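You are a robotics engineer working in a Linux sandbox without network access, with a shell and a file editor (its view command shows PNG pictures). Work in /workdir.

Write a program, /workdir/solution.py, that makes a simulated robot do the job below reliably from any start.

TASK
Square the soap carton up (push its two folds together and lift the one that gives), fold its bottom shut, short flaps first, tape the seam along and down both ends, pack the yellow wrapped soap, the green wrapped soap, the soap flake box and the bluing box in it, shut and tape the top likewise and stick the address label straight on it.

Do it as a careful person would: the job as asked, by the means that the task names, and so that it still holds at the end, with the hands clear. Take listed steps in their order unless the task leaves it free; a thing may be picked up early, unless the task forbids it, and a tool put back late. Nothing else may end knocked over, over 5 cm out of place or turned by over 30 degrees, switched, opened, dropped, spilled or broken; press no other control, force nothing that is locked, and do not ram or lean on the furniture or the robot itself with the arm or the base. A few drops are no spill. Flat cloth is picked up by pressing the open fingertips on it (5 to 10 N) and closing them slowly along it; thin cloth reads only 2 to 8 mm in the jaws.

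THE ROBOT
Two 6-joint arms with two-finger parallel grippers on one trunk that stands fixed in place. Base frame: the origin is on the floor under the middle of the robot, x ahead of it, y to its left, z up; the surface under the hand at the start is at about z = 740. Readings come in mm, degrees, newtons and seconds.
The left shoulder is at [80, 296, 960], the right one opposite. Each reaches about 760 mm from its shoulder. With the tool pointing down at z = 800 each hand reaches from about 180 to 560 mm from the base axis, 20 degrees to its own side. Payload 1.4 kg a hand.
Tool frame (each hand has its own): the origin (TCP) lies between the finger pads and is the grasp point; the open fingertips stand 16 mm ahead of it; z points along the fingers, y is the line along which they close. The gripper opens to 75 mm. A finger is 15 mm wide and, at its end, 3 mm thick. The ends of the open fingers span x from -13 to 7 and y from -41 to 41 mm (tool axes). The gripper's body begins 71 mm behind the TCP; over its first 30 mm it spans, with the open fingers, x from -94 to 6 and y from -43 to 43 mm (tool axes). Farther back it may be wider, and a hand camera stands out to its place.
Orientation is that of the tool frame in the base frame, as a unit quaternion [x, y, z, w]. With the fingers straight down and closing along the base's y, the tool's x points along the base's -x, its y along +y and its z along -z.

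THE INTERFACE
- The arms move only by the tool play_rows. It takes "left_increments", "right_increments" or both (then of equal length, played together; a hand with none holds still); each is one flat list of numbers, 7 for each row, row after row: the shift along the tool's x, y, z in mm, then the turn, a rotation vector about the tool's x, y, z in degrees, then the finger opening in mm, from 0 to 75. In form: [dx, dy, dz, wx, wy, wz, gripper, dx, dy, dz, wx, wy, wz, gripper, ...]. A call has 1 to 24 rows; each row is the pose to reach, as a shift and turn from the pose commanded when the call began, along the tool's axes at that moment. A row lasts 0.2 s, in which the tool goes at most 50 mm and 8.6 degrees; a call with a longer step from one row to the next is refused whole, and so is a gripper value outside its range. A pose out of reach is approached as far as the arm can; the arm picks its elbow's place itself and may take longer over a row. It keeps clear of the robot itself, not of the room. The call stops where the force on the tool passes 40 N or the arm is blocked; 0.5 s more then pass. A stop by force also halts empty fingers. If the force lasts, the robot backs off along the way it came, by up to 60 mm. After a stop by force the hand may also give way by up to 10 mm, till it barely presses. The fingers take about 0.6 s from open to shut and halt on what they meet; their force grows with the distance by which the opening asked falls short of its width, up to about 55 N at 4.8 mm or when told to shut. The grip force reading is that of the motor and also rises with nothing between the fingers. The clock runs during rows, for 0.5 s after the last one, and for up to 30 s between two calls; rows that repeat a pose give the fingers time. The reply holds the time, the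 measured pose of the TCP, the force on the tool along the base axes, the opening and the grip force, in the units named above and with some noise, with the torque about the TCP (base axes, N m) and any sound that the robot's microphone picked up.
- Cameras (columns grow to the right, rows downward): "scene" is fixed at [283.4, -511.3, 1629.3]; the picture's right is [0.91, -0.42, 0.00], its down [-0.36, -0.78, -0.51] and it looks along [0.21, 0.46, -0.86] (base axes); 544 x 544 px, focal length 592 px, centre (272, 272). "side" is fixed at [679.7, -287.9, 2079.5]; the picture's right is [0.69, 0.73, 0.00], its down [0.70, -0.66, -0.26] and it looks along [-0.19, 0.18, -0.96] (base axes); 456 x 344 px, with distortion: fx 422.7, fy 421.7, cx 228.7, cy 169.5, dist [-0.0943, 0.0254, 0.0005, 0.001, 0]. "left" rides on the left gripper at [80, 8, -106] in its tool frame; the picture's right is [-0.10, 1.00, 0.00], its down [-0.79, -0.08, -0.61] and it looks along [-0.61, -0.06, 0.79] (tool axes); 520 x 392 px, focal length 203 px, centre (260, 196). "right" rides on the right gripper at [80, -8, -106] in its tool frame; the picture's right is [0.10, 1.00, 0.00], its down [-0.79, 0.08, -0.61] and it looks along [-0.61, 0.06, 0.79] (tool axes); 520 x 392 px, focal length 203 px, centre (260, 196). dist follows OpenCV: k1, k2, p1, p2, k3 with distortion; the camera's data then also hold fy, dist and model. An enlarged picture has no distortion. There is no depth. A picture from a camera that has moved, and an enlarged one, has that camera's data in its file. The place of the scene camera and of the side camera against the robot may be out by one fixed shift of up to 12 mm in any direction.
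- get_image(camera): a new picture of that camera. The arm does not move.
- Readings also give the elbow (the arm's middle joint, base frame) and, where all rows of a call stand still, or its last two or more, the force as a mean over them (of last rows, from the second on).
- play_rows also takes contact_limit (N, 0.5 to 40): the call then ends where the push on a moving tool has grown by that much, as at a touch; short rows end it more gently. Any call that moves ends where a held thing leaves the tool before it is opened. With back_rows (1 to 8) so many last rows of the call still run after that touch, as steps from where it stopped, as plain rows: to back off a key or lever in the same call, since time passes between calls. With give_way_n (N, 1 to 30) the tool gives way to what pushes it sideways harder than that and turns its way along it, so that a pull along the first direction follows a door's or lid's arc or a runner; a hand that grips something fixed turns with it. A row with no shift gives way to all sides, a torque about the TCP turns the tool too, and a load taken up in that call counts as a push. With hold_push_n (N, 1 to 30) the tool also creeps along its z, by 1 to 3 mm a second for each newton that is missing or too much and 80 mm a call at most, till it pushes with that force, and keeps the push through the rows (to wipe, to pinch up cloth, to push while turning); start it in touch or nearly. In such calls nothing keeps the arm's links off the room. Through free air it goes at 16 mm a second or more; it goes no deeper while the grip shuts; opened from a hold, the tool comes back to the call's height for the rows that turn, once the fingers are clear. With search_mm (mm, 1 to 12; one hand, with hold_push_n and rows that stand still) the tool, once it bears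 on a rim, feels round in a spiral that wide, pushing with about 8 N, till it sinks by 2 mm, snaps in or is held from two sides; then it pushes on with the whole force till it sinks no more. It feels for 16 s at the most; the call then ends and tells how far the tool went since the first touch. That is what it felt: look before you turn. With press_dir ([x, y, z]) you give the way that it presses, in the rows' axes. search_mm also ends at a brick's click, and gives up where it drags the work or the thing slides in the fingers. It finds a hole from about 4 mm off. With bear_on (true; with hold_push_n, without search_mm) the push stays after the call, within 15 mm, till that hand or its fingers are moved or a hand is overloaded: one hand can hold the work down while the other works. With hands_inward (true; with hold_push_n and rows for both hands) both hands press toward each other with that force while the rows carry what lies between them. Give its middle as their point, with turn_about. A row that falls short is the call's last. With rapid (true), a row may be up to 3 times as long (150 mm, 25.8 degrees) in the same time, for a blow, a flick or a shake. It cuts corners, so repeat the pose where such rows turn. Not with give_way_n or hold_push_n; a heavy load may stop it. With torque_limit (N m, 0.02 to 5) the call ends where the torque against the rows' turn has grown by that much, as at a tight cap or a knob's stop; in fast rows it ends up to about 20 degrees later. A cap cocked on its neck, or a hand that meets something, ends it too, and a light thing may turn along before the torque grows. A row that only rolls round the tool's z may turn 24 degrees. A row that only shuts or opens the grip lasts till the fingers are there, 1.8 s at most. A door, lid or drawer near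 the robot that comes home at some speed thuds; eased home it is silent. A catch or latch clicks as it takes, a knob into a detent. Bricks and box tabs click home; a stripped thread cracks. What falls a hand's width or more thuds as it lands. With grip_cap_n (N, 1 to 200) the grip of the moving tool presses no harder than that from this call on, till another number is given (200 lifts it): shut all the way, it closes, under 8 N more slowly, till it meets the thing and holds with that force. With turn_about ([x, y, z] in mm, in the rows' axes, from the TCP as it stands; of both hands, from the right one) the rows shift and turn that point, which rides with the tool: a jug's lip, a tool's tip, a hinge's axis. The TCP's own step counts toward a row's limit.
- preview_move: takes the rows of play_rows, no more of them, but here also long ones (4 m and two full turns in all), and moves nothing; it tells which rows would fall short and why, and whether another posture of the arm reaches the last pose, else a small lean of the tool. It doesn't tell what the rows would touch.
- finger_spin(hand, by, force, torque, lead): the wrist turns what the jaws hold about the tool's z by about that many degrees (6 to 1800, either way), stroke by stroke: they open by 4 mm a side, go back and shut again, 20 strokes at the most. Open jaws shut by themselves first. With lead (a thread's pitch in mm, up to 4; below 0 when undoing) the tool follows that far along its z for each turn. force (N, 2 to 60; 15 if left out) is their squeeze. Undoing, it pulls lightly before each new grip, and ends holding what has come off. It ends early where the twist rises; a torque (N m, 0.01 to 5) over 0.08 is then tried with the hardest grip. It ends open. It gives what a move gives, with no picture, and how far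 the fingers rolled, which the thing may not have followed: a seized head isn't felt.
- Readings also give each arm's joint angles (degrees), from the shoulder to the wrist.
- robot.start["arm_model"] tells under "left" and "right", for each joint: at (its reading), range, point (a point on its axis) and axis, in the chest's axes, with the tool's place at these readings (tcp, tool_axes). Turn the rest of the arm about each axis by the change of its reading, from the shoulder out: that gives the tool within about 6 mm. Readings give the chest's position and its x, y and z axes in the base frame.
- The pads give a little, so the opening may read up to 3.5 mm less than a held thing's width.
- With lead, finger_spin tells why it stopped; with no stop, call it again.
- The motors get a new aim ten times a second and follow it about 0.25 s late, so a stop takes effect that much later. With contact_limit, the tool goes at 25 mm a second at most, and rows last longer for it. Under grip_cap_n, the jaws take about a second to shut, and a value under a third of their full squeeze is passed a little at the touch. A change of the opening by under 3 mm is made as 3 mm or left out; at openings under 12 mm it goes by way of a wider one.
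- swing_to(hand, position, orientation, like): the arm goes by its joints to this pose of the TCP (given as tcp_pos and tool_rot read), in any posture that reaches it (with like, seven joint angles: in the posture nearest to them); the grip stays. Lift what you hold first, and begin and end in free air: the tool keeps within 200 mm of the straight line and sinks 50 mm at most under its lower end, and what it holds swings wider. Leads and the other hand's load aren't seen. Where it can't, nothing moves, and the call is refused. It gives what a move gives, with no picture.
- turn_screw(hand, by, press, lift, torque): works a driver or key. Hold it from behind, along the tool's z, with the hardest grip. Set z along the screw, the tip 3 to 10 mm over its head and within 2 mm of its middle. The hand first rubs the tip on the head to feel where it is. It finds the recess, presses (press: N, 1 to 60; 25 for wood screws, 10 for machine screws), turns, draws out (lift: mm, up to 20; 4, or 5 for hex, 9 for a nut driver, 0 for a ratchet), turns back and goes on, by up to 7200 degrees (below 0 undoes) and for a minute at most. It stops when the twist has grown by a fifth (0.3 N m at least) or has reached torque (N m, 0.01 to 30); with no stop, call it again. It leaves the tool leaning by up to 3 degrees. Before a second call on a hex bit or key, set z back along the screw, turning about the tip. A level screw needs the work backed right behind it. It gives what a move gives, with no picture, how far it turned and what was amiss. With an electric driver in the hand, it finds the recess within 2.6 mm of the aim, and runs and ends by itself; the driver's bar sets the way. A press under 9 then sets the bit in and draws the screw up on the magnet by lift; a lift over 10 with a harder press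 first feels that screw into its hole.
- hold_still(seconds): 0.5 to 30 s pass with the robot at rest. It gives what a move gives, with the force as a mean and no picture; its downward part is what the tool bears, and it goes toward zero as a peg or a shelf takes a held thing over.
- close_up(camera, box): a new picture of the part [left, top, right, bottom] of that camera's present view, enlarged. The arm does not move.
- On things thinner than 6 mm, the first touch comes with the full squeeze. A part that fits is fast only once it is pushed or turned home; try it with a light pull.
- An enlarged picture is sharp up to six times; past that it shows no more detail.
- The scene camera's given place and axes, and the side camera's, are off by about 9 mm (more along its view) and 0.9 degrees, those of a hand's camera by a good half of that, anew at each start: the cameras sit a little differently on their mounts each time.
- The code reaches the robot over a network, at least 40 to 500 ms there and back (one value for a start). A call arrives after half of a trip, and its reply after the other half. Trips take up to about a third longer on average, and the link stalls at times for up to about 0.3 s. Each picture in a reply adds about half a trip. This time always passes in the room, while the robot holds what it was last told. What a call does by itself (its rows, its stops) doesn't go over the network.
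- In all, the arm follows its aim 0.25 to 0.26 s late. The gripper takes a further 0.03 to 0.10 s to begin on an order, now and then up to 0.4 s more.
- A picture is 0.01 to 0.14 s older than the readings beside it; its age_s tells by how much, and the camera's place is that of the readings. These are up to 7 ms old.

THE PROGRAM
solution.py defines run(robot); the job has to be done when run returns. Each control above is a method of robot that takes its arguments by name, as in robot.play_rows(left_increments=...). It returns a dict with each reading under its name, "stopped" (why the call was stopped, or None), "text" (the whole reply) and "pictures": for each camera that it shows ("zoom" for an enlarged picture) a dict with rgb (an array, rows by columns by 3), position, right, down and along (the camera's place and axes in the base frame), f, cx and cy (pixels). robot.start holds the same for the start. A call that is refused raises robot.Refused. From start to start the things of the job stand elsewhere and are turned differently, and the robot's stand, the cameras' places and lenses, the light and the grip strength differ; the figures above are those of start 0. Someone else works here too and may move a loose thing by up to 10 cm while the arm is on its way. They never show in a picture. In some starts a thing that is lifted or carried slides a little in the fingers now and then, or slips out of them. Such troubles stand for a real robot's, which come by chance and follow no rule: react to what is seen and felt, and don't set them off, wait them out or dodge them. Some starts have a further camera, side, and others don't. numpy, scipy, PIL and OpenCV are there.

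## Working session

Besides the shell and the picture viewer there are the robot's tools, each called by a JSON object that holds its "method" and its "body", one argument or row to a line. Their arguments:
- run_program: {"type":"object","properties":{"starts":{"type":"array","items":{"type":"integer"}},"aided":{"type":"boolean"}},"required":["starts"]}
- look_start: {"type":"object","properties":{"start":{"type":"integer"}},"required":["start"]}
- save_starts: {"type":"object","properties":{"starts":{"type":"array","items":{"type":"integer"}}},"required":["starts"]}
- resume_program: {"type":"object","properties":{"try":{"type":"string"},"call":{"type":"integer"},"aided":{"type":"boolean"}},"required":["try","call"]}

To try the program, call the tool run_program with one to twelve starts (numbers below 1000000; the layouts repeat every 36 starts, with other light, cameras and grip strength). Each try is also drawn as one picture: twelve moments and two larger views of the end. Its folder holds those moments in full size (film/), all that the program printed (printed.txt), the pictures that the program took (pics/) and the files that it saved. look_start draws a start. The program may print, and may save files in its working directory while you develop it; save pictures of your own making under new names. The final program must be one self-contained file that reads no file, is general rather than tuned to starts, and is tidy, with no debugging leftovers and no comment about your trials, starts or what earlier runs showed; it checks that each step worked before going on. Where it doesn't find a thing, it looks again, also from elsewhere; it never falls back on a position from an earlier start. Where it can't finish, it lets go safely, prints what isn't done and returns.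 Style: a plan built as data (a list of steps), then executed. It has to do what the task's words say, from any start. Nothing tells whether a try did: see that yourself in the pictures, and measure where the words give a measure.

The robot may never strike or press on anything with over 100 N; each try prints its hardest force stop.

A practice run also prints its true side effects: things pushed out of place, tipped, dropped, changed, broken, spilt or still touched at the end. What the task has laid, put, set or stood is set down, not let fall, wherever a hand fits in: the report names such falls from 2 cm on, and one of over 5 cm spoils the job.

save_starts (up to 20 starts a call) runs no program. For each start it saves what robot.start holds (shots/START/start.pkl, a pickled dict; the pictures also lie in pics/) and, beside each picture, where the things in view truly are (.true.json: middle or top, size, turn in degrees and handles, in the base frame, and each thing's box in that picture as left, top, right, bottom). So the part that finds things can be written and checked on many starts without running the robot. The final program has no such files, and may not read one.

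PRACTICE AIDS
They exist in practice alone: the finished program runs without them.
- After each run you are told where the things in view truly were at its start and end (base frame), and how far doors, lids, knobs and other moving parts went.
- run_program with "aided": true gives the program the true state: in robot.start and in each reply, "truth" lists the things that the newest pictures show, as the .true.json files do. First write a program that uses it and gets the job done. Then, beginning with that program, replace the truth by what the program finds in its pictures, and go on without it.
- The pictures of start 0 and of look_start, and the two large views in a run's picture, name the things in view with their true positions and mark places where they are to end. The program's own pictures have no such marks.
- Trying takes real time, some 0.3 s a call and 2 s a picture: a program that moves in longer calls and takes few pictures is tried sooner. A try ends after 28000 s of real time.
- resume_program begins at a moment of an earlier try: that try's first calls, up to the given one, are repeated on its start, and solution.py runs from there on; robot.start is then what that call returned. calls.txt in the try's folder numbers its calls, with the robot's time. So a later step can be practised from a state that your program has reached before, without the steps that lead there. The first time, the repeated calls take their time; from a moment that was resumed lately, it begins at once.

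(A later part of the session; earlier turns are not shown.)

View /workdir/dev/t.png

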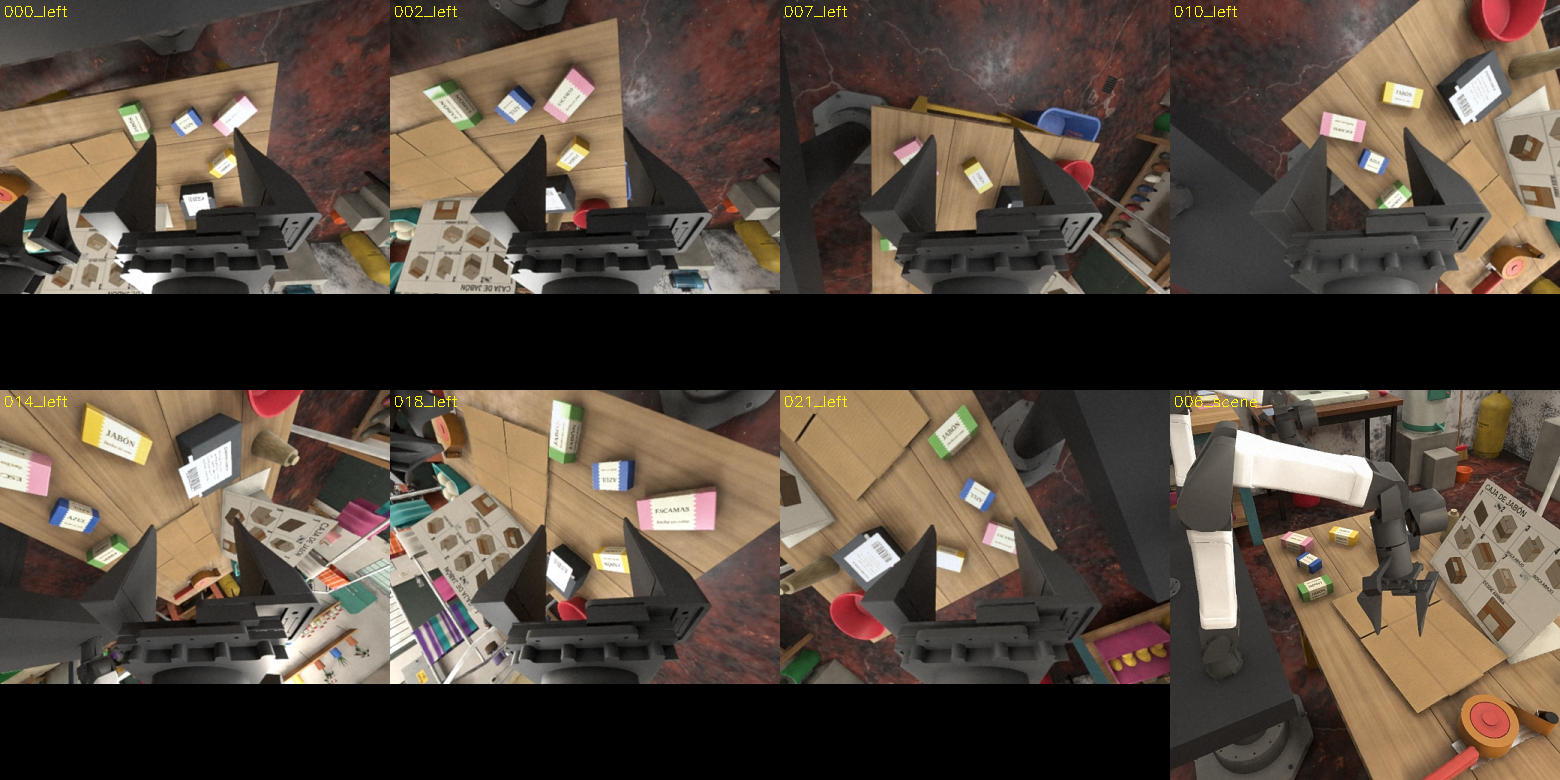

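```bash
cd /workdir && wc -l src/*.py dev/dbg.py dev/lib.py && cat dev/opt.py
```

```text
   170 src/a_base.py
    68 src/b_shape.py
   238 src/c_calib.py
   164 src/d_rig.py
   178 src/e_plan.py
    52 src/f_carton.py
    20 src/g_gun.py
   166 src/h_see.py
   184 src/i_things.py
   169 src/j_job.py
   176 src/k_goods.py
   212 src/l_square.py
    96 src/m_turn.py
   155 src/n_flaps.py
   203 src/o_tape.py
    82 src/p_label.py
    78 src/y_run.py
   159 dev/dbg.py
    29 dev/lib.py
  2599 total
DEV.stop_on_trouble = 2
```

```bash
cd /workdir && cat src/a_base.py src/b_shape.py
```

```text
import functools
import itertools
import math
import re

import cv2
import numpy as np
from scipy.spatial.distance import cdist
from scipy.spatial.transform import Rotation

HANDS = ("left", "right")
CAMERAS = ("scene", *HANDS)
OTHER = {"left": "right", "right": "left"}
TABLE = 740.0


# ---------------------------------------------------------------- geometry

def vec(*values):
    return np.array(values, float)


def unit(v):
    return np.asarray(v, float) / np.linalg.norm(v)


def turn(rotvec):
    """Rotation matrix of a rotation vector in degrees."""
    return cv2.Rodrigues(np.radians(np.asarray(rotvec, float)))[0]


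def turn_of(matrix):
    return np.degrees(Rotation.from_matrix(matrix).as_rotvec())


def cos(angle):
    return math.cos(math.radians(angle))


def sin(angle):
    return math.sin(math.radians(angle))


def rx(a):
    return np.array([[1, 0, 0], [0, cos(a), -sin(a)], [0, sin(a), cos(a)]])


def ry(a):
    return np.array([[cos(a), 0, sin(a)], [0, 1, 0], [-sin(a), 0, cos(a)]])


def rz(a):
    return np.array([[cos(a), -sin(a), 0], [sin(a), cos(a), 0], [0, 0, 1]])


def heading(v):
    return math.degrees(math.atan2(v[1], v[0]))


def wrap(angle, period=360.0):
    return (angle + period / 2) % period - period / 2


def tool_axes(z, x):
    """Tool frame with the fingers along z and its x as near to x as can be."""
    z = unit(z)
    x = unit(np.asarray(x, float) - z * np.dot(z, x))
    return np.column_stack([x, np.cross(z, x), z])


DOWN = ry(180)
UP = vec(0, 0, 1)


class Pose:
    """A place p and axes R; pose @ pose chains, pose(points) maps points."""

    def __init__(self, p=(0, 0, 0), R=np.eye(3)):
        self.p, self.R = np.array(p, float), np.array(R, float)

    def __matmul__(self, other):
        return Pose(self(other.p), self.R @ other.R)

    def __call__(self, points):
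        return np.asarray(points, float) @ self.R.T + self.p

    def inv(self):
        return Pose(-self.R.T @ self.p, self.R.T)

    def shifted(self, shift):
        return Pose(self.p + shift, self.R)

    def backed(self, distance):
        return self.shifted(-distance * self.R[:, 2])

    def towards(self, other, share):
        twist = turn_of(self.R.T @ other.R)
        return Pose(self.p + share * (other.p - self.p), self.R @ turn(share * twist))

    def gap(self, other):
        return np.linalg.norm(other.p - self.p), np.linalg.norm(turn_of(self.R.T @ other.R))


# ---------------------------------------------------------------- the arms

SIDE = {"left": -1, "right": 1}
SAFE_RANGE = np.array([[-100, 120], [-60, 110], [32, 168], [-86, 86], [5, 175], [-116, 116.0]])
UPPER_ARM, FOREARM, WRIST = vec(0, 0, 264), vec(-60, 0, 245), vec(0, 0, 73.9)
WRIST_TO_TCP = vec(44, 0, 166.4)


def arm_base(hand):
    return vec(60, -300 * SIDE[hand], 960)


def arm_frames(hand, q):
    """Frames of upper arm, forearm, wrist link and tool for six joint angles."""
    s = SIDE[hand]
    upper = Pose(arm_base(hand), rz(s * q[0])) @ Pose((20, 0, 0), ry(q[1]))
    fore = upper @ Pose(UPPER_ARM, ry(q[2]))
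    wrist = fore @ Pose(FOREARM, ry(q[3]))
    tool = wrist @ Pose(WRIST, rx(s * (q[4] - 90)) @ rz(s * q[5])) @ Pose(WRIST_TO_TCP)
    return upper, fore, wrist, tool


def forward(hand, q):
    return arm_frames(hand, q)[-1]


def inverse(hand, pose):
    """Joint angles for a tool pose; too far away, the elbow angle comes out too small."""
    s = SIDE[hand]
    centre = pose(-WRIST_TO_TCP) - arm_base(hand)
    yaw = heading(centre)
    local = rz(-yaw) @ pose.R
    lean = math.degrees(math.asin(min(1, max(-1, -local[1, 2]))))
    pitch = wrap(heading(local[[2, 0], 2]) - 135) + 135
    roll = heading(((ry(pitch) @ rx(lean)).T @ local)[:, 0])
    out = math.hypot(centre[0], centre[1]) - 20 - WRIST[2] * sin(pitch)
    up = centre[2] - WRIST[2] * cos(pitch)
    a, b = UPPER_ARM[2], math.hypot(FOREARM[0], FOREARM[2])
    bend_cos = (out ** 2 + up ** 2 - a * a - b * b) / (2 * a * b)
    bend = math.degrees(math.acos(min(1, max(-1, bend_cos))))
    shoulder = heading((up, out)) - heading((a + b * cos(bend), b * sin(bend)))
    elbow = bend + heading((FOREARM[2], -FOREARM[0])) - 100 * max(0.0, bend_cos - 1)
    return vec(s * yaw, shoulder, elbow, pitch - shoulder - elbow, 90 + s * lean, s * roll)


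def sag(q):
    """How far the joints give under the arm's own weight, beyond their readings."""
    pitch = q[1] + q[2] + q[3]
    hang = 0.9 * sin(pitch) * cos(q[4] - 90) + 0.5 * sin(pitch) - 0.22 * cos(pitch)
    lean = 0.5 * cos(pitch) * -sin(q[4] - 90)
    fore = 3.2 * sin(q[1] + q[2] - 14) + hang
    upper = 8.0 * sin(q[1]) + fore
    return vec(0, 0.04 * upper, 0.04 * fore, 0.45 * hang + 0.14 * np.tanh(hang / 0.05),
               0.45 * lean + 0.14 * np.tanh(lean / 0.05), 0)


FRICTION = vec(0.22, 0.52, 0.55, 0.38, 0.45, 0.42)
STIFFNESS = vec(80, 80, 80, 10, 10, 10)
TIP = vec(0, 0, 15)


def pushing(hand, pose, force, point=TIP):
    """The pose to command so that the soft arm stands at pose, exerting force at a tool point."""
    q = inverse(hand, pose)
    slopes = np.array([forward(hand, q + d)(point) - forward(hand, q - d)(point) for d in 0.5 * np.eye(6)])
    torques = np.degrees(slopes) @ np.asarray(force, float) / 1000
    return forward(hand, q + np.degrees(torques / STIFFNESS))

# ---------------------------------------------------------------- shapes and clearance

class Block:
    """A block: the pose of its middle and its size along that pose's axes."""

    def __init__(self, pose, size):
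        self.pose, self.size = pose, np.array(size, float)

    def corners(self):
        return self.pose(self.size / 2 * np.array([(x, y, z) for x in (-1, 1) for y in (-1, 1) for z in (-1, 1)]))

    def moved(self, pose):
        return Block(pose @ self.pose, self.size)

    def dots(self):
        """Balls without a radius, all over the block."""
        xs, ys, zs = (np.linspace(-s / 2, s / 2, 2 + int(s / 30)) for s in self.size)
        return placed(self.pose, np.array([(x, y, z, 0) for x in xs for y in ys for z in zs]))


def span(frame, xs, ys, zs):
    """The block between these bounds along the axes of a frame."""
    return Block(frame @ Pose(np.mean([xs, ys, zs], axis=1)), np.ptp([xs, ys, zs], axis=1))


FINGER_SECTIONS = ((12.5, 3, -9), (5, 4, -16), (-4, 6, -25), (-14, 8, -34), (-25, 13, -45), (-38, 19, -60), (-54, 26, -94))
FINGER_BALLS = np.array([[x, thick - r, z, r] for z, thick, back in FINGER_SECTIONS for r in [max(3.5, thick / 2)]
                         for x in np.linspace(8 - r, back + r, 2 + int((8 - back) / (2 * r + 12)))])
BODY_BALLS = np.array([[x, y, -75, 14] for x in (-80, -55, -30, -5) for y in (-30, 0, 30)]
                      + [[-44, 0, z, 31] for z in (-105, -135, -170)]
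                      + [[-80, 0, -100, 15], [88, 0, -121, 19]] + [[x, 0, -122, 6] for x in range(0, 70, 11)], float)
WRIST_BALLS = np.array([[0, 0, 0, 38], [0, 0, 40, 34], [-50, 0, 74, 34], [0, 0, 74, 34]], float)
ARM_BALLS = np.array([[-60, 0, z, 36] for z in (60, 110, 160, 205)] + [[0, 0, 0, 48]], float)
UPPER_BALLS = np.array([[0, 0, z, 46] for z in range(0, 264, 44)], float)
NOTHING = np.zeros((0, 4))


def placed(pose, balls):
    return np.column_stack([pose(balls[:, :3]), balls[:, 3]])


@functools.lru_cache(maxsize=None)
def gripper_balls(opening):
    finger = FINGER_BALLS + (0, opening / 2, 0, 0)
    return np.vstack([np.stack([finger, finger * (1, -1, 1, 1)], 1).reshape(-1, 4), BODY_BALLS])


def hand_balls(hand, pose, opening, q):
    """Balls (centre, radius) that cover fingers, gripper, camera and forearm; the fingertips come first."""
    _, fore, wrist, _ = arm_frames(hand, q)
    return np.vstack([placed(pose, gripper_balls(opening)), placed(wrist, WRIST_BALLS), placed(fore, ARM_BALLS)])


def clearances(balls, blocks):
    """For each ball, its distance from the nearest of the blocks."""
    places, axes, sizes = (np.array(v) for v in zip(*[(b.pose.p, b.pose.R, b.size) for b in blocks]))
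    excess = np.abs((balls[:, :3] - places[:, None]) @ axes) - sizes[:, None] / 2
    return (np.sqrt((np.maximum(excess, 0) ** 2).sum(2)) + np.minimum(excess.max(2), 0)).min(0) - balls[:, 3]


def balls_apart(a, b):
    return (cdist(a[:, :3], b[:, :3]) - b[:, 3]).min(1) - a[:, 3]


ROBOT = [Block(Pose((45, 0, 825)), (250, 880, 66)), Block(Pose((-30, 0, 1200)), (70, 70, 700)),
         Block(Pose((65, 300, 930)), (100, 100, 150)), Block(Pose((65, -300, 930)), (100, 100, 150))]
TABLE_TOP = Block(Pose((600, 0, TABLE - 50)), (800, 2000, 100))
```

```bash
cd /workdir && cat src/d_rig.py
```

```text
# ---------------------------------------------------------------- moving

class Trouble(Exception):
    """A step did not work out."""


def in_steps(start, goals, step, spin):
    """Rows of poses, by hand, through the goals, no more than step mm and spin degrees apart."""
    rows = []
    for goal in goals:
        far, turned = np.max([start[h].gap(goal[h]) for h in goal], axis=0)
        count = max(1, int(np.ceil(max(far / step, turned / spin) - 1e-6)))
        rows += [{h: start[h].towards(goal[h], (i + 1) / count) for h in goal} for i in range(count)]
        start = goal
    return rows


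class Rig:
    """The robot in true coordinates: corrects readings and commands by the calibration."""

    def __init__(self, robot):
        self.robot, self.reply = robot, robot.start
        self.offsets = {h: np.zeros(6) for h in HANDS}
        self.told = {h: self.read(h) for h in HANDS}
        self.aim = {h: self.pose(h) for h in HANDS}
        self.lead = {h: np.zeros(6) for h in HANDS}
        self.led = {h: inverse(h, self.aim[h]) for h in HANDS}
        self.grip = {h: float(np.clip(round(self.opening(h)), 0, 75)) for h in HANDS}
        self.nominal_mounts = {h: Pose((80, -8 * SIDE[h], -106), tool_axes(
            (-0.6097, 0.0597 * SIDE[h], 0.7902), (0.0974 * SIDE[h], 0.9953, 0))) for h in HANDS}
        self.mounts = dict(self.nominal_mounts)
        self.scene = View(robot.start["pictures"]["scene"], "scene")
        self.casts = dict.fromkeys(CAMERAS, np.zeros(3))
        self.held, self.unsure, self.heard = dict.fromkeys(HANDS, NOTHING), set(), []

    def read(self, hand):
        return Pose(self.reply[hand + "_tcp_pos"], Rotation.from_quat(self.reply[hand + "_tool_rot"]).as_matrix())

    def opening(self, hand):
        return self.reply[hand + "_opening"]

    def to_true(self, hand, pose):
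        q = inverse(hand, pose)
        return forward(hand, q + sag(q) + self.offsets[hand])

    def pose(self, hand):
        return self.to_true(hand, self.read(hand))

    def room(self, hand, pose):
        """Degrees that the joints have left to their ends at this pose."""
        q = inverse(hand, pose) - self.offsets[hand]
        return min((q - SAFE_RANGE[:, 0]).min(), (SAFE_RANGE[:, 1] - q).min())

    def adopt(self, calibration):
        self.offsets, self.mounts = calibration["offsets"], calibration["mounts"]
        self.scene.pose = nudged(self.scene.told, calibration["scene"])
        self.aim = {h: forward(h, self.led[h] + self.offsets[h]) for h in HANDS}

    def balls(self, hand):
        """Balls that cover the whole arm as it stands, with what it holds."""
        pose = self.pose(hand)
        q = inverse(hand, pose)
        return np.vstack([hand_balls(hand, pose, round(self.opening(hand)), q),
                          placed(arm_frames(hand, q)[0], UPPER_BALLS), placed(pose, self.held[hand])])

    def look(self, camera, box=None):
        if box is None:
            picture = self.robot.get_image(camera=camera)["pictures"][camera]
        else:
            picture = self.robot.close_up(camera=camera, box=[int(v) for v in box])["pictures"]["zoom"]
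        view = View(picture, camera, self.scene.pose)
        if camera in HANDS:
            tool = view.told @ self.nominal_mounts[camera].inv()
            view.joints = inverse(camera, tool)
            view.pose = self.to_true(camera, tool) @ self.mounts[camera]
        view.cast = self.casts[camera]
        view.mask_out(np.vstack([self.balls(h) for h in HANDS]))
        return view

    def look_at(self, place, size, cameras=CAMERAS):
        """Views of the space this wide around a place, from those of the cameras that have it before them."""
        views = []
        for camera in cameras:
            if camera in HANDS:
                pose, f, frame = self.pose(camera) @ self.mounts[camera], 203, vec(520, 392)
            else:
                pose, f, frame = self.scene.pose, self.scene.f, 2 * self.scene.centre
            local = pose.inv()(place)
            depth = max(local[2], 1)
            middle, half = frame / 2 + f * local[:2] / depth, frame / frame[1] * f * size / 2 / depth
            if local[2] > 40 and (np.abs(middle - frame / 2) < frame / 2 + 0.4 * half).all():
                low = np.clip(middle - half, 0, frame - 2 * half)
                views.append(self.look(camera, (*low, *low + 2 * half) if half[1] < 0.4 * frame[1] else None))
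        return views

    def command(self, hand, pose):
        """The pose to ask for, with the joints led on by as much as their friction holds them back."""
        q = inverse(hand, pose) - self.offsets[hand]
        self.lead[hand] = np.clip(self.lead[hand] + 2.5 * (q - self.led[hand]), -FRICTION, FRICTION)
        self.led[hand] = q
        return forward(hand, np.clip(q - sag(q) + self.lead[hand], SAFE_RANGE[:, 0], SAFE_RANGE[:, 1]))

    def follow(self, paths, grips=None, step=35.0, spin=7.0, rest=0, may_stop=False, **options):
        """Leads one or both hands through lists of poses in step."""
        grips = {h: float((grips or {}).get(h, self.grip[h])) for h in paths}
        goals = [{h: path[min(k, len(path) - 1)] for h, path in paths.items()}
                 for k in range(max(len(path) for path in paths.values()))]
        goals = in_steps(self.aim, goals, step, spin)
        rows = in_steps(self.told, [{h: self.command(h, goal[h]) for h in paths} for goal in goals], 49.5, 8.5)
        rows += [rows[-1]] * rest
        self.grip.update(grips)
        for first in range(0, len(rows), 24):
            chunk, increments = rows[first:first + 24], {}
            for h in paths:
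                shifts = [self.told[h].inv() @ row[h] for row in chunk]
                increments[h + "_increments"] = [float(v) for s in shifts for v in (*s.p, *turn_of(s.R), grips[h])]
            self.reply = self.robot.play_rows(**increments, **options)
            self.heard += re.findall(r"\w+", " ".join(re.findall(r"heard: (.*)", self.reply["text"])))
            short = re.search(r"(\w+) hand out of reach.*?row (\d+)", self.reply["text"])
            stopped = self.reply["stopped"] or short and short[0]
            if stopped: log('STOP', [l for l in self.reply["text"].split(chr(10)) if not l.startswith(('left_', 'right_', 'chest', 'time')) and 'allow a turn' not in l])  # DEV
            for h in paths:
                self.told[h], self.aim[h] = chunk[int(short[2]) - 1 if short else -1][h], goals[-1][h]
                if stopped:
                    self.aim[h] = self.to_true(h, self.told[h])
                if self.reply["stopped"] or short and short[1] == h:
                    self.told[h], self.aim[h] = self.read(h), self.pose(h)
                    self.unsure.add(h)
            if stopped and may_stop:
                return
            if stopped:
                raise Trouble(f"stopped: {stopped}")

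    def both(self, pairs, **options):
        """Leads both hands through a list of poses by hand."""
        self.follow({h: [pair[h] for pair in pairs] for h in HANDS}, **options)

    def wait(self, seconds):
        self.reply = self.robot.hold_still(seconds=seconds)

    def resync(self, hand):
        """In free air: sets the commanded pose anew, which a call that ended early leaves in doubt."""
        self.aim[hand] = self.pose(hand)
        self.told[hand] = told = self.command(hand, self.aim[hand])
        self.reply = self.robot.swing_to(hand=hand, position=told.p.tolist(), like=self.reply[hand + "_joint angles"],
                                         orientation=Rotation.from_matrix(told.R).as_quat().tolist())
        self.unsure.discard(hand)

    def go(self, hand, *poses, grip=None, **options):
        self.follow({hand: poses}, None if grip is None else {hand: grip}, **options)

    def set_grip(self, hand, grip, rest=3, **options):
        self.go(hand, self.aim[hand], grip=grip, rest=rest, **options)

    def settle(self, hand, goal, within=1.5, tries=3):
        """Moves the command on until the hand itself stands at the goal."""
        for _ in range(tries):
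            at = self.pose(hand)
            far, turned = at.gap(goal)
            if far < within and turned < within:
                break
            aim = self.aim[hand]
            self.go(hand, Pose(aim.p + 0.9 * (goal.p - at.p), turn(0.9 * turn_of(goal.R @ at.R.T)) @ aim.R), rest=1)
```

```bash
cd /workdir && cat src/e_plan.py src/f_carton.py src/g_gun.py
```

```text
# ---------------------------------------------------------------- choosing postures

class Stance:
    """Poses of one or both hands at one moment, with the work that their tips may touch."""

    def __init__(self, poses, work=(), openings=None, held=()):
        self.poses, self.work, self.openings, self.held, self.others = poses, list(work), openings or {}, held, []


COMFORT = vec(10, 10, 14, 10, 10, 12)


def strain(stance, obstacles):
    """How far joints and clearances fall short of what is comfortable; all zero if they don't."""
    parts, bodies = [], []
    for hand, pose in stance.poses.items():
        q, opening = inverse(hand, pose), stance.openings.get(hand, 0)
        parts.append(1.5 * (COMFORT - np.minimum(q - SAFE_RANGE[:, 0], SAFE_RANGE[:, 1] - q)))
        bodies.append(hand_balls(hand, pose, opening, q))
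        behind_tips = np.linalg.norm(gripper_balls(opening)[:, [0, 2]] - (0, 15), axis=1)
        wanted = np.r_[np.clip(0.2 * behind_tips - 3, -3, 12), np.full(9, 15)]
        parts.append(wanted - clearances(bodies[-1], stance.work + [TABLE_TOP]))
        parts.append(14 - clearances(bodies[-1], obstacles + stance.others + ROBOT))
    if len(stance.held):
        parts.append(10 - clearances(stance.held, obstacles + ROBOT))
        bodies[-1] = np.vstack([bodies[-1], stance.held])
    if len(bodies) == 2:
        parts.append(25 - balls_apart(*bodies))
    return np.maximum(np.concatenate(parts), 0)


def worst(stances, obstacles):
    return max(strain(stance, obstacles).max() for stance in stances)


def minimise(residuals, x, rounds=14, longest=1.5):
    """Damped Gauss-Newton steps on the sum of squares; gives the numbers and their residuals."""
    now, damping = residuals(x), 1.0
    for _ in range(rounds):
        slopes = np.array([residuals(x + d) - now for d in 0.02 * np.eye(len(x))]).T / 0.02
        for _ in range(5):
            step = np.linalg.solve(slopes.T @ slopes + damping * np.eye(len(x)), -slopes.T @ now)
            step *= min(1.0, longest / (np.abs(step).max() + 1e-9))
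            after = residuals(x + step)
            if after @ after < now @ now:
                break
            damping, longest = 5 * damping, 0.6 * np.abs(step).max()
        else:
            break
        gain, x, now, damping = now @ now - after @ after, x + step, after, damping / 3
        if gain < 0.3 + 0.01 * (now @ now):
            break
    return x, now


def tune(stances_of, usual, leeway, obstacles=(), starts=()):
    """The numbers near the usual ones for which all stances are comfortable, and the worst strain left."""
    usual, leeway, best = np.array(usual, float), np.array(leeway, float), None

    def residuals(x):
        return np.concatenate([2 * x] + [strain(s, list(obstacles)) for s in stances_of(usual + leeway * x)])

    for first in (usual, *starts):
        x, left = minimise(residuals, (np.array(first) - usual) / leeway)
        if best is None or left @ left < best[0]:
            best = left @ left, usual + leeway * x, left[len(x):].max()
        if best[2] < 3:
            break
    return best[1:]


def leaning(frame, toward, left, spin):
    """Fingers down in a frame, the hand spun about them and then leant along its x and y."""
    return frame.R @ turn((-left, toward, 0)) @ rz(spin) @ DOWN


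# ---------------------------------------------------------------- ways through free air

class Space:
    """Tells which joint angles of one arm keep clear of blocks and of the other arm."""

    def __init__(self, rig, hand, blocks, other, opening, held):
        self.hand, self.blocks, self.other = hand, list(blocks) + ROBOT + [TABLE_TOP], other
        self.opening, self.held = opening, held
        self.low, self.high = (SAFE_RANGE + rig.offsets[hand][:, None] + (2, -2)).T
        self.ends = []

    def balls(self, q):
        pose = forward(self.hand, q)
        return np.vstack([hand_balls(self.hand, pose, self.opening, q), placed(pose, self.held)])

    def room(self, q):
        balls = self.balls(q)
        return min(clearances(balls, self.blocks).min(), balls_apart(balls, self.other).min() - 8)

    def free(self, q):
        """Well clear, or near an end of the way and no closer to things than that end is."""
        return self.room(q) >= min([22] + [room - 1.5 + 0.7 * np.abs(q - end).max() for end, room in self.ends])

    def open_between(self, a, b):
        count = int(np.abs((b - a) * JOINT_REACH).sum() / 14) + 2
        return all(self.free(a + (b - a) * share) for share in (0.5 + 0.618 * np.arange(count)) % 1)

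    def way(self, start, goal):
        """Joint angles from start to goal, by way of as few and as near postures as can be found."""
        self.ends = [(q, self.room(q)) for q in (start, goal)]
        if self.open_between(start, goal):
            return [start, goal]
        random = np.random.default_rng(0)
        trees = [[start]], [[goal]]
        for k in range(1500):
            mine, theirs = trees[k % 2], trees[1 - k % 2]
            stem = mine[random.integers(len(mine))]
            spread = random.choice([4, 10, 20]) * vec(0.7, 0.7, 0.7, 1.2, 1.2, 1.5)
            share = random.choice([0, 0.3, 0.5])
            q = np.clip(stem[-1] + share * (theirs[0][0] - stem[-1]) + random.normal(0, spread), self.low, self.high)
            if self.free(q) and self.open_between(stem[-1], q):
                mine.append(stem + [q])
                for branch in sorted(theirs, key=lambda b: np.abs(b[-1] - q).sum())[:2]:
                    if self.open_between(q, branch[-1]):
                        return self.shortened((mine[-1] + branch[::-1])[::1 - 2 * (k % 2)])
        raise Trouble(f"no free way for the {self.hand} hand")

    def shortened(self, way):
        for _ in range(3):
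            for i in range(len(way) - 2, 0, -1):
                if self.open_between(way[i - 1], way[i + 1]):
                    del way[i]
                    continue
                nearer = 0.6 * way[i] + 0.2 * (way[i - 1] + way[i + 1])
                if self.free(nearer) and all(self.open_between(nearer, way[j]) for j in (i - 1, i + 1)):
                    way[i] = nearer
        return way


JOINT_REACH = vec(6, 6, 5, 4, 3, 2)


def row_joints(hand, way, step):
    """Joint angles along a way, one row of motion apart."""
    rows = [way[0]]
    for a, b in zip(way, way[1:]):
        count = int(np.abs(b - a).max() / 0.8) + 1
        fine = [a + (b - a) * (i + 1) / count for i in range(count)]
        for q in fine[:-1]:
            far, turned = forward(hand, rows[-1]).gap(forward(hand, q))
            if far > 0.8 * step or turned > step / 7:
                rows.append(q)
        rows.append(b)
    return rows


def travel(rig, goals, blocks, grips=None, step=44.0, rest=0):
    """Takes one or both hands through free air to their goals, together where that is safe."""
    grips = grips or {}
    for hand in rig.unsure & set(goals):
        rig.resync(hand)
    at = {h: inverse(h, rig.pose(h) if h not in goals else rig.aim[h]) for h in HANDS}
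    spaces = {h: Space(rig, h, blocks, None, max(rig.grip[h], grips.get(h, 0)), rig.held[h]) for h in HANDS}
    ends = {h: inverse(h, goal) for h, goal in goals.items()}
    order = sorted(goals, key=lambda h: -balls_apart(spaces[h].balls(ends[h]), spaces[OTHER[h]].balls(at[OTHER[h]])).min())
    rows = {}
    for hand in order:
        if rig.room(hand, goals[hand]) < -2:
            raise Trouble(f"out of reach for the {hand} hand")
        spaces[hand].other = spaces[OTHER[hand]].balls(at[OTHER[hand]])
        rows[hand] = row_joints(hand, spaces[hand].way(at[hand], ends[hand]), step)
        at[hand] = ends[hand]
    if len(order) == 2:
        first, second = order
        for wait in range(0, len(rows[first]) + 3, 3):
            later = rows[second][:1] * wait + rows[second]
            pairs = [(rows[first][min(k, len(rows[first]) - 1)], q) for k, q in enumerate(later + later[-1:] * len(rows[first]))]
            if all(balls_apart(spaces[first].balls(a), spaces[second].balls(b)).min() > 25 for a, b in pairs):
                break
        rows[second] = later
    rig.follow({h: [forward(h, q) for q in rows[h][1:]] for h in rows}, grips, step=49, spin=8.4, rest=rest)

# ---------------------------------------------------------------- the carton

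BOARD, FLAP = 3.5, 86.0
HALF_LENGTH, HALF_WIDTH, SHORT_HINGE, LONG_HINGE = 121.75, 86.75, 47.0, 50.5
FLAPS = {"left": (0, 1), "right": (0, -1), "far": (1, 0), "near": (-1, 0)}


def flap_frame(box, flap, angle):
    """Frame on the hinge of an upper flap: x out of its outer face, z up the flap. box is the frame
    of the standing carton: in the middle of its walls, y along the seam to the left, z up."""
    x, y = FLAPS[flap]
    return box @ Pose((x * HALF_WIDTH, y * HALF_LENGTH, LONG_HINGE if x else SHORT_HINGE),
                      rz(heading((x, y))) @ ry(-angle))


def carton_blocks(box, angles, solid=True):
    """The standing carton as blocks: its walls down to the table, and the upper flaps at these angles."""
    depth = box.p[2] - TABLE
    blocks = [Block(flap_frame(box, f, a) @ Pose((0, 0, FLAP / 2)), (BOARD, 233 if FLAPS[f][0] else 163, FLAP))
              for f, a in angles.items()]
    if solid:
        return blocks + [Block(box @ Pose((0, 0, (SHORT_HINGE - depth) / 2)), (177, 247, SHORT_HINGE + depth))]
    return blocks + [Block(flap_frame(box, f, 0) @ Pose((0, 0, -(depth + 50) / 2)),
                           (BOARD, 247 if FLAPS[f][0] else 177, depth + 50)) for f in FLAPS]


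def fingertip(axes, normal, opening=0.0, side=0):
    """The point of a fingertip, in the tool frame, that meets a face with this outward normal."""
    return vec(0.5, side * (opening / 2 + 1), 13.5) - vec(6.5, 1.5, 2.5) * np.tanh(3 * axes.T @ normal)


def touching(axes, point, normal, gap=0.0, opening=0.0, side=0):
    return Pose(point + gap * normal - axes @ fingertip(axes, normal, opening, side), axes)


def on_flap(box, flap, angle, radius, along, axes, gap=0.0, opening=0.0, side=0):
    """The hand with a fingertip on the outer face of a flap; along counts toward the box's x or y."""
    frame = flap_frame(box, flap, angle)
    point = frame((BOARD / 2, 0, radius)) + along * box.R[:, 1 if FLAPS[flap][0] else 0]
    return touching(axes, point, frame.R[:, 0], gap, opening, side)


def flap_push(box, flap, angle, radius):
    """The force that a flap takes, this far from its hinge, on its way to being shut."""
    moment = (290 if FLAPS[flap][0] else 205) * min(1.0, 0.1 + angle / 60)
    return -moment / radius * flap_frame(box, flap, angle).R[:, 0]


def blend(x, at, knots):
    """Numbers between rows of x, which hold at the knots."""
    return np.array([np.interp(at, knots, column) for column in np.reshape(x, (len(knots), -1)).T])

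# ---------------------------------------------------------------- the tape gun

# Its frame: origin in the roller, x from the handle toward the roller, z up as it lies on the table.
ROLLER, ROLL, HANDLE_Y, GUN_WEIGHT, GUN_MIDDLE = 12.0, vec(-106, 58, 0), 30.0, 4.5, vec(-125, 50, 0)
GUN_BALLS = np.array([[0, 0, z, 12] for z in (-17, 0, 17)] + [[-11, 20, z, 6] for z in (-20, 0, 20)]
                     + [[ROLL[0] + 40 * cos(a), ROLL[1] + 40 * sin(a), z, 16] for a in range(0, 360, 40) for z in (-14, 14)]
                     + [[x, HANDLE_Y, 2, 16] for x in (-180, -215, -250, -284)]
                     + [[x, 8, -24, 6] for x in (-30, -60, -90)], float)


def gun_grasp(back, tilt, flipped):
    """The hand on the handle, in the gun's frame; flipped, its camera looks from over the roll."""
    return Pose((-back, HANDLE_Y, -4), ry(-tilt) @ DOWN @ rz(180 * flipped))


def gun_at(box, along, height, rise):
    """The gun over the seam: roller at this place against the carton's top, handle raised by rise."""
    x = vec(0, -cos(rise), -sin(rise))
    return box @ Pose((0, along, LONG_HINGE + BOARD / 2 + height), np.column_stack([x, np.cross((-1, 0, 0), x), (-1, 0, 0)]))
```

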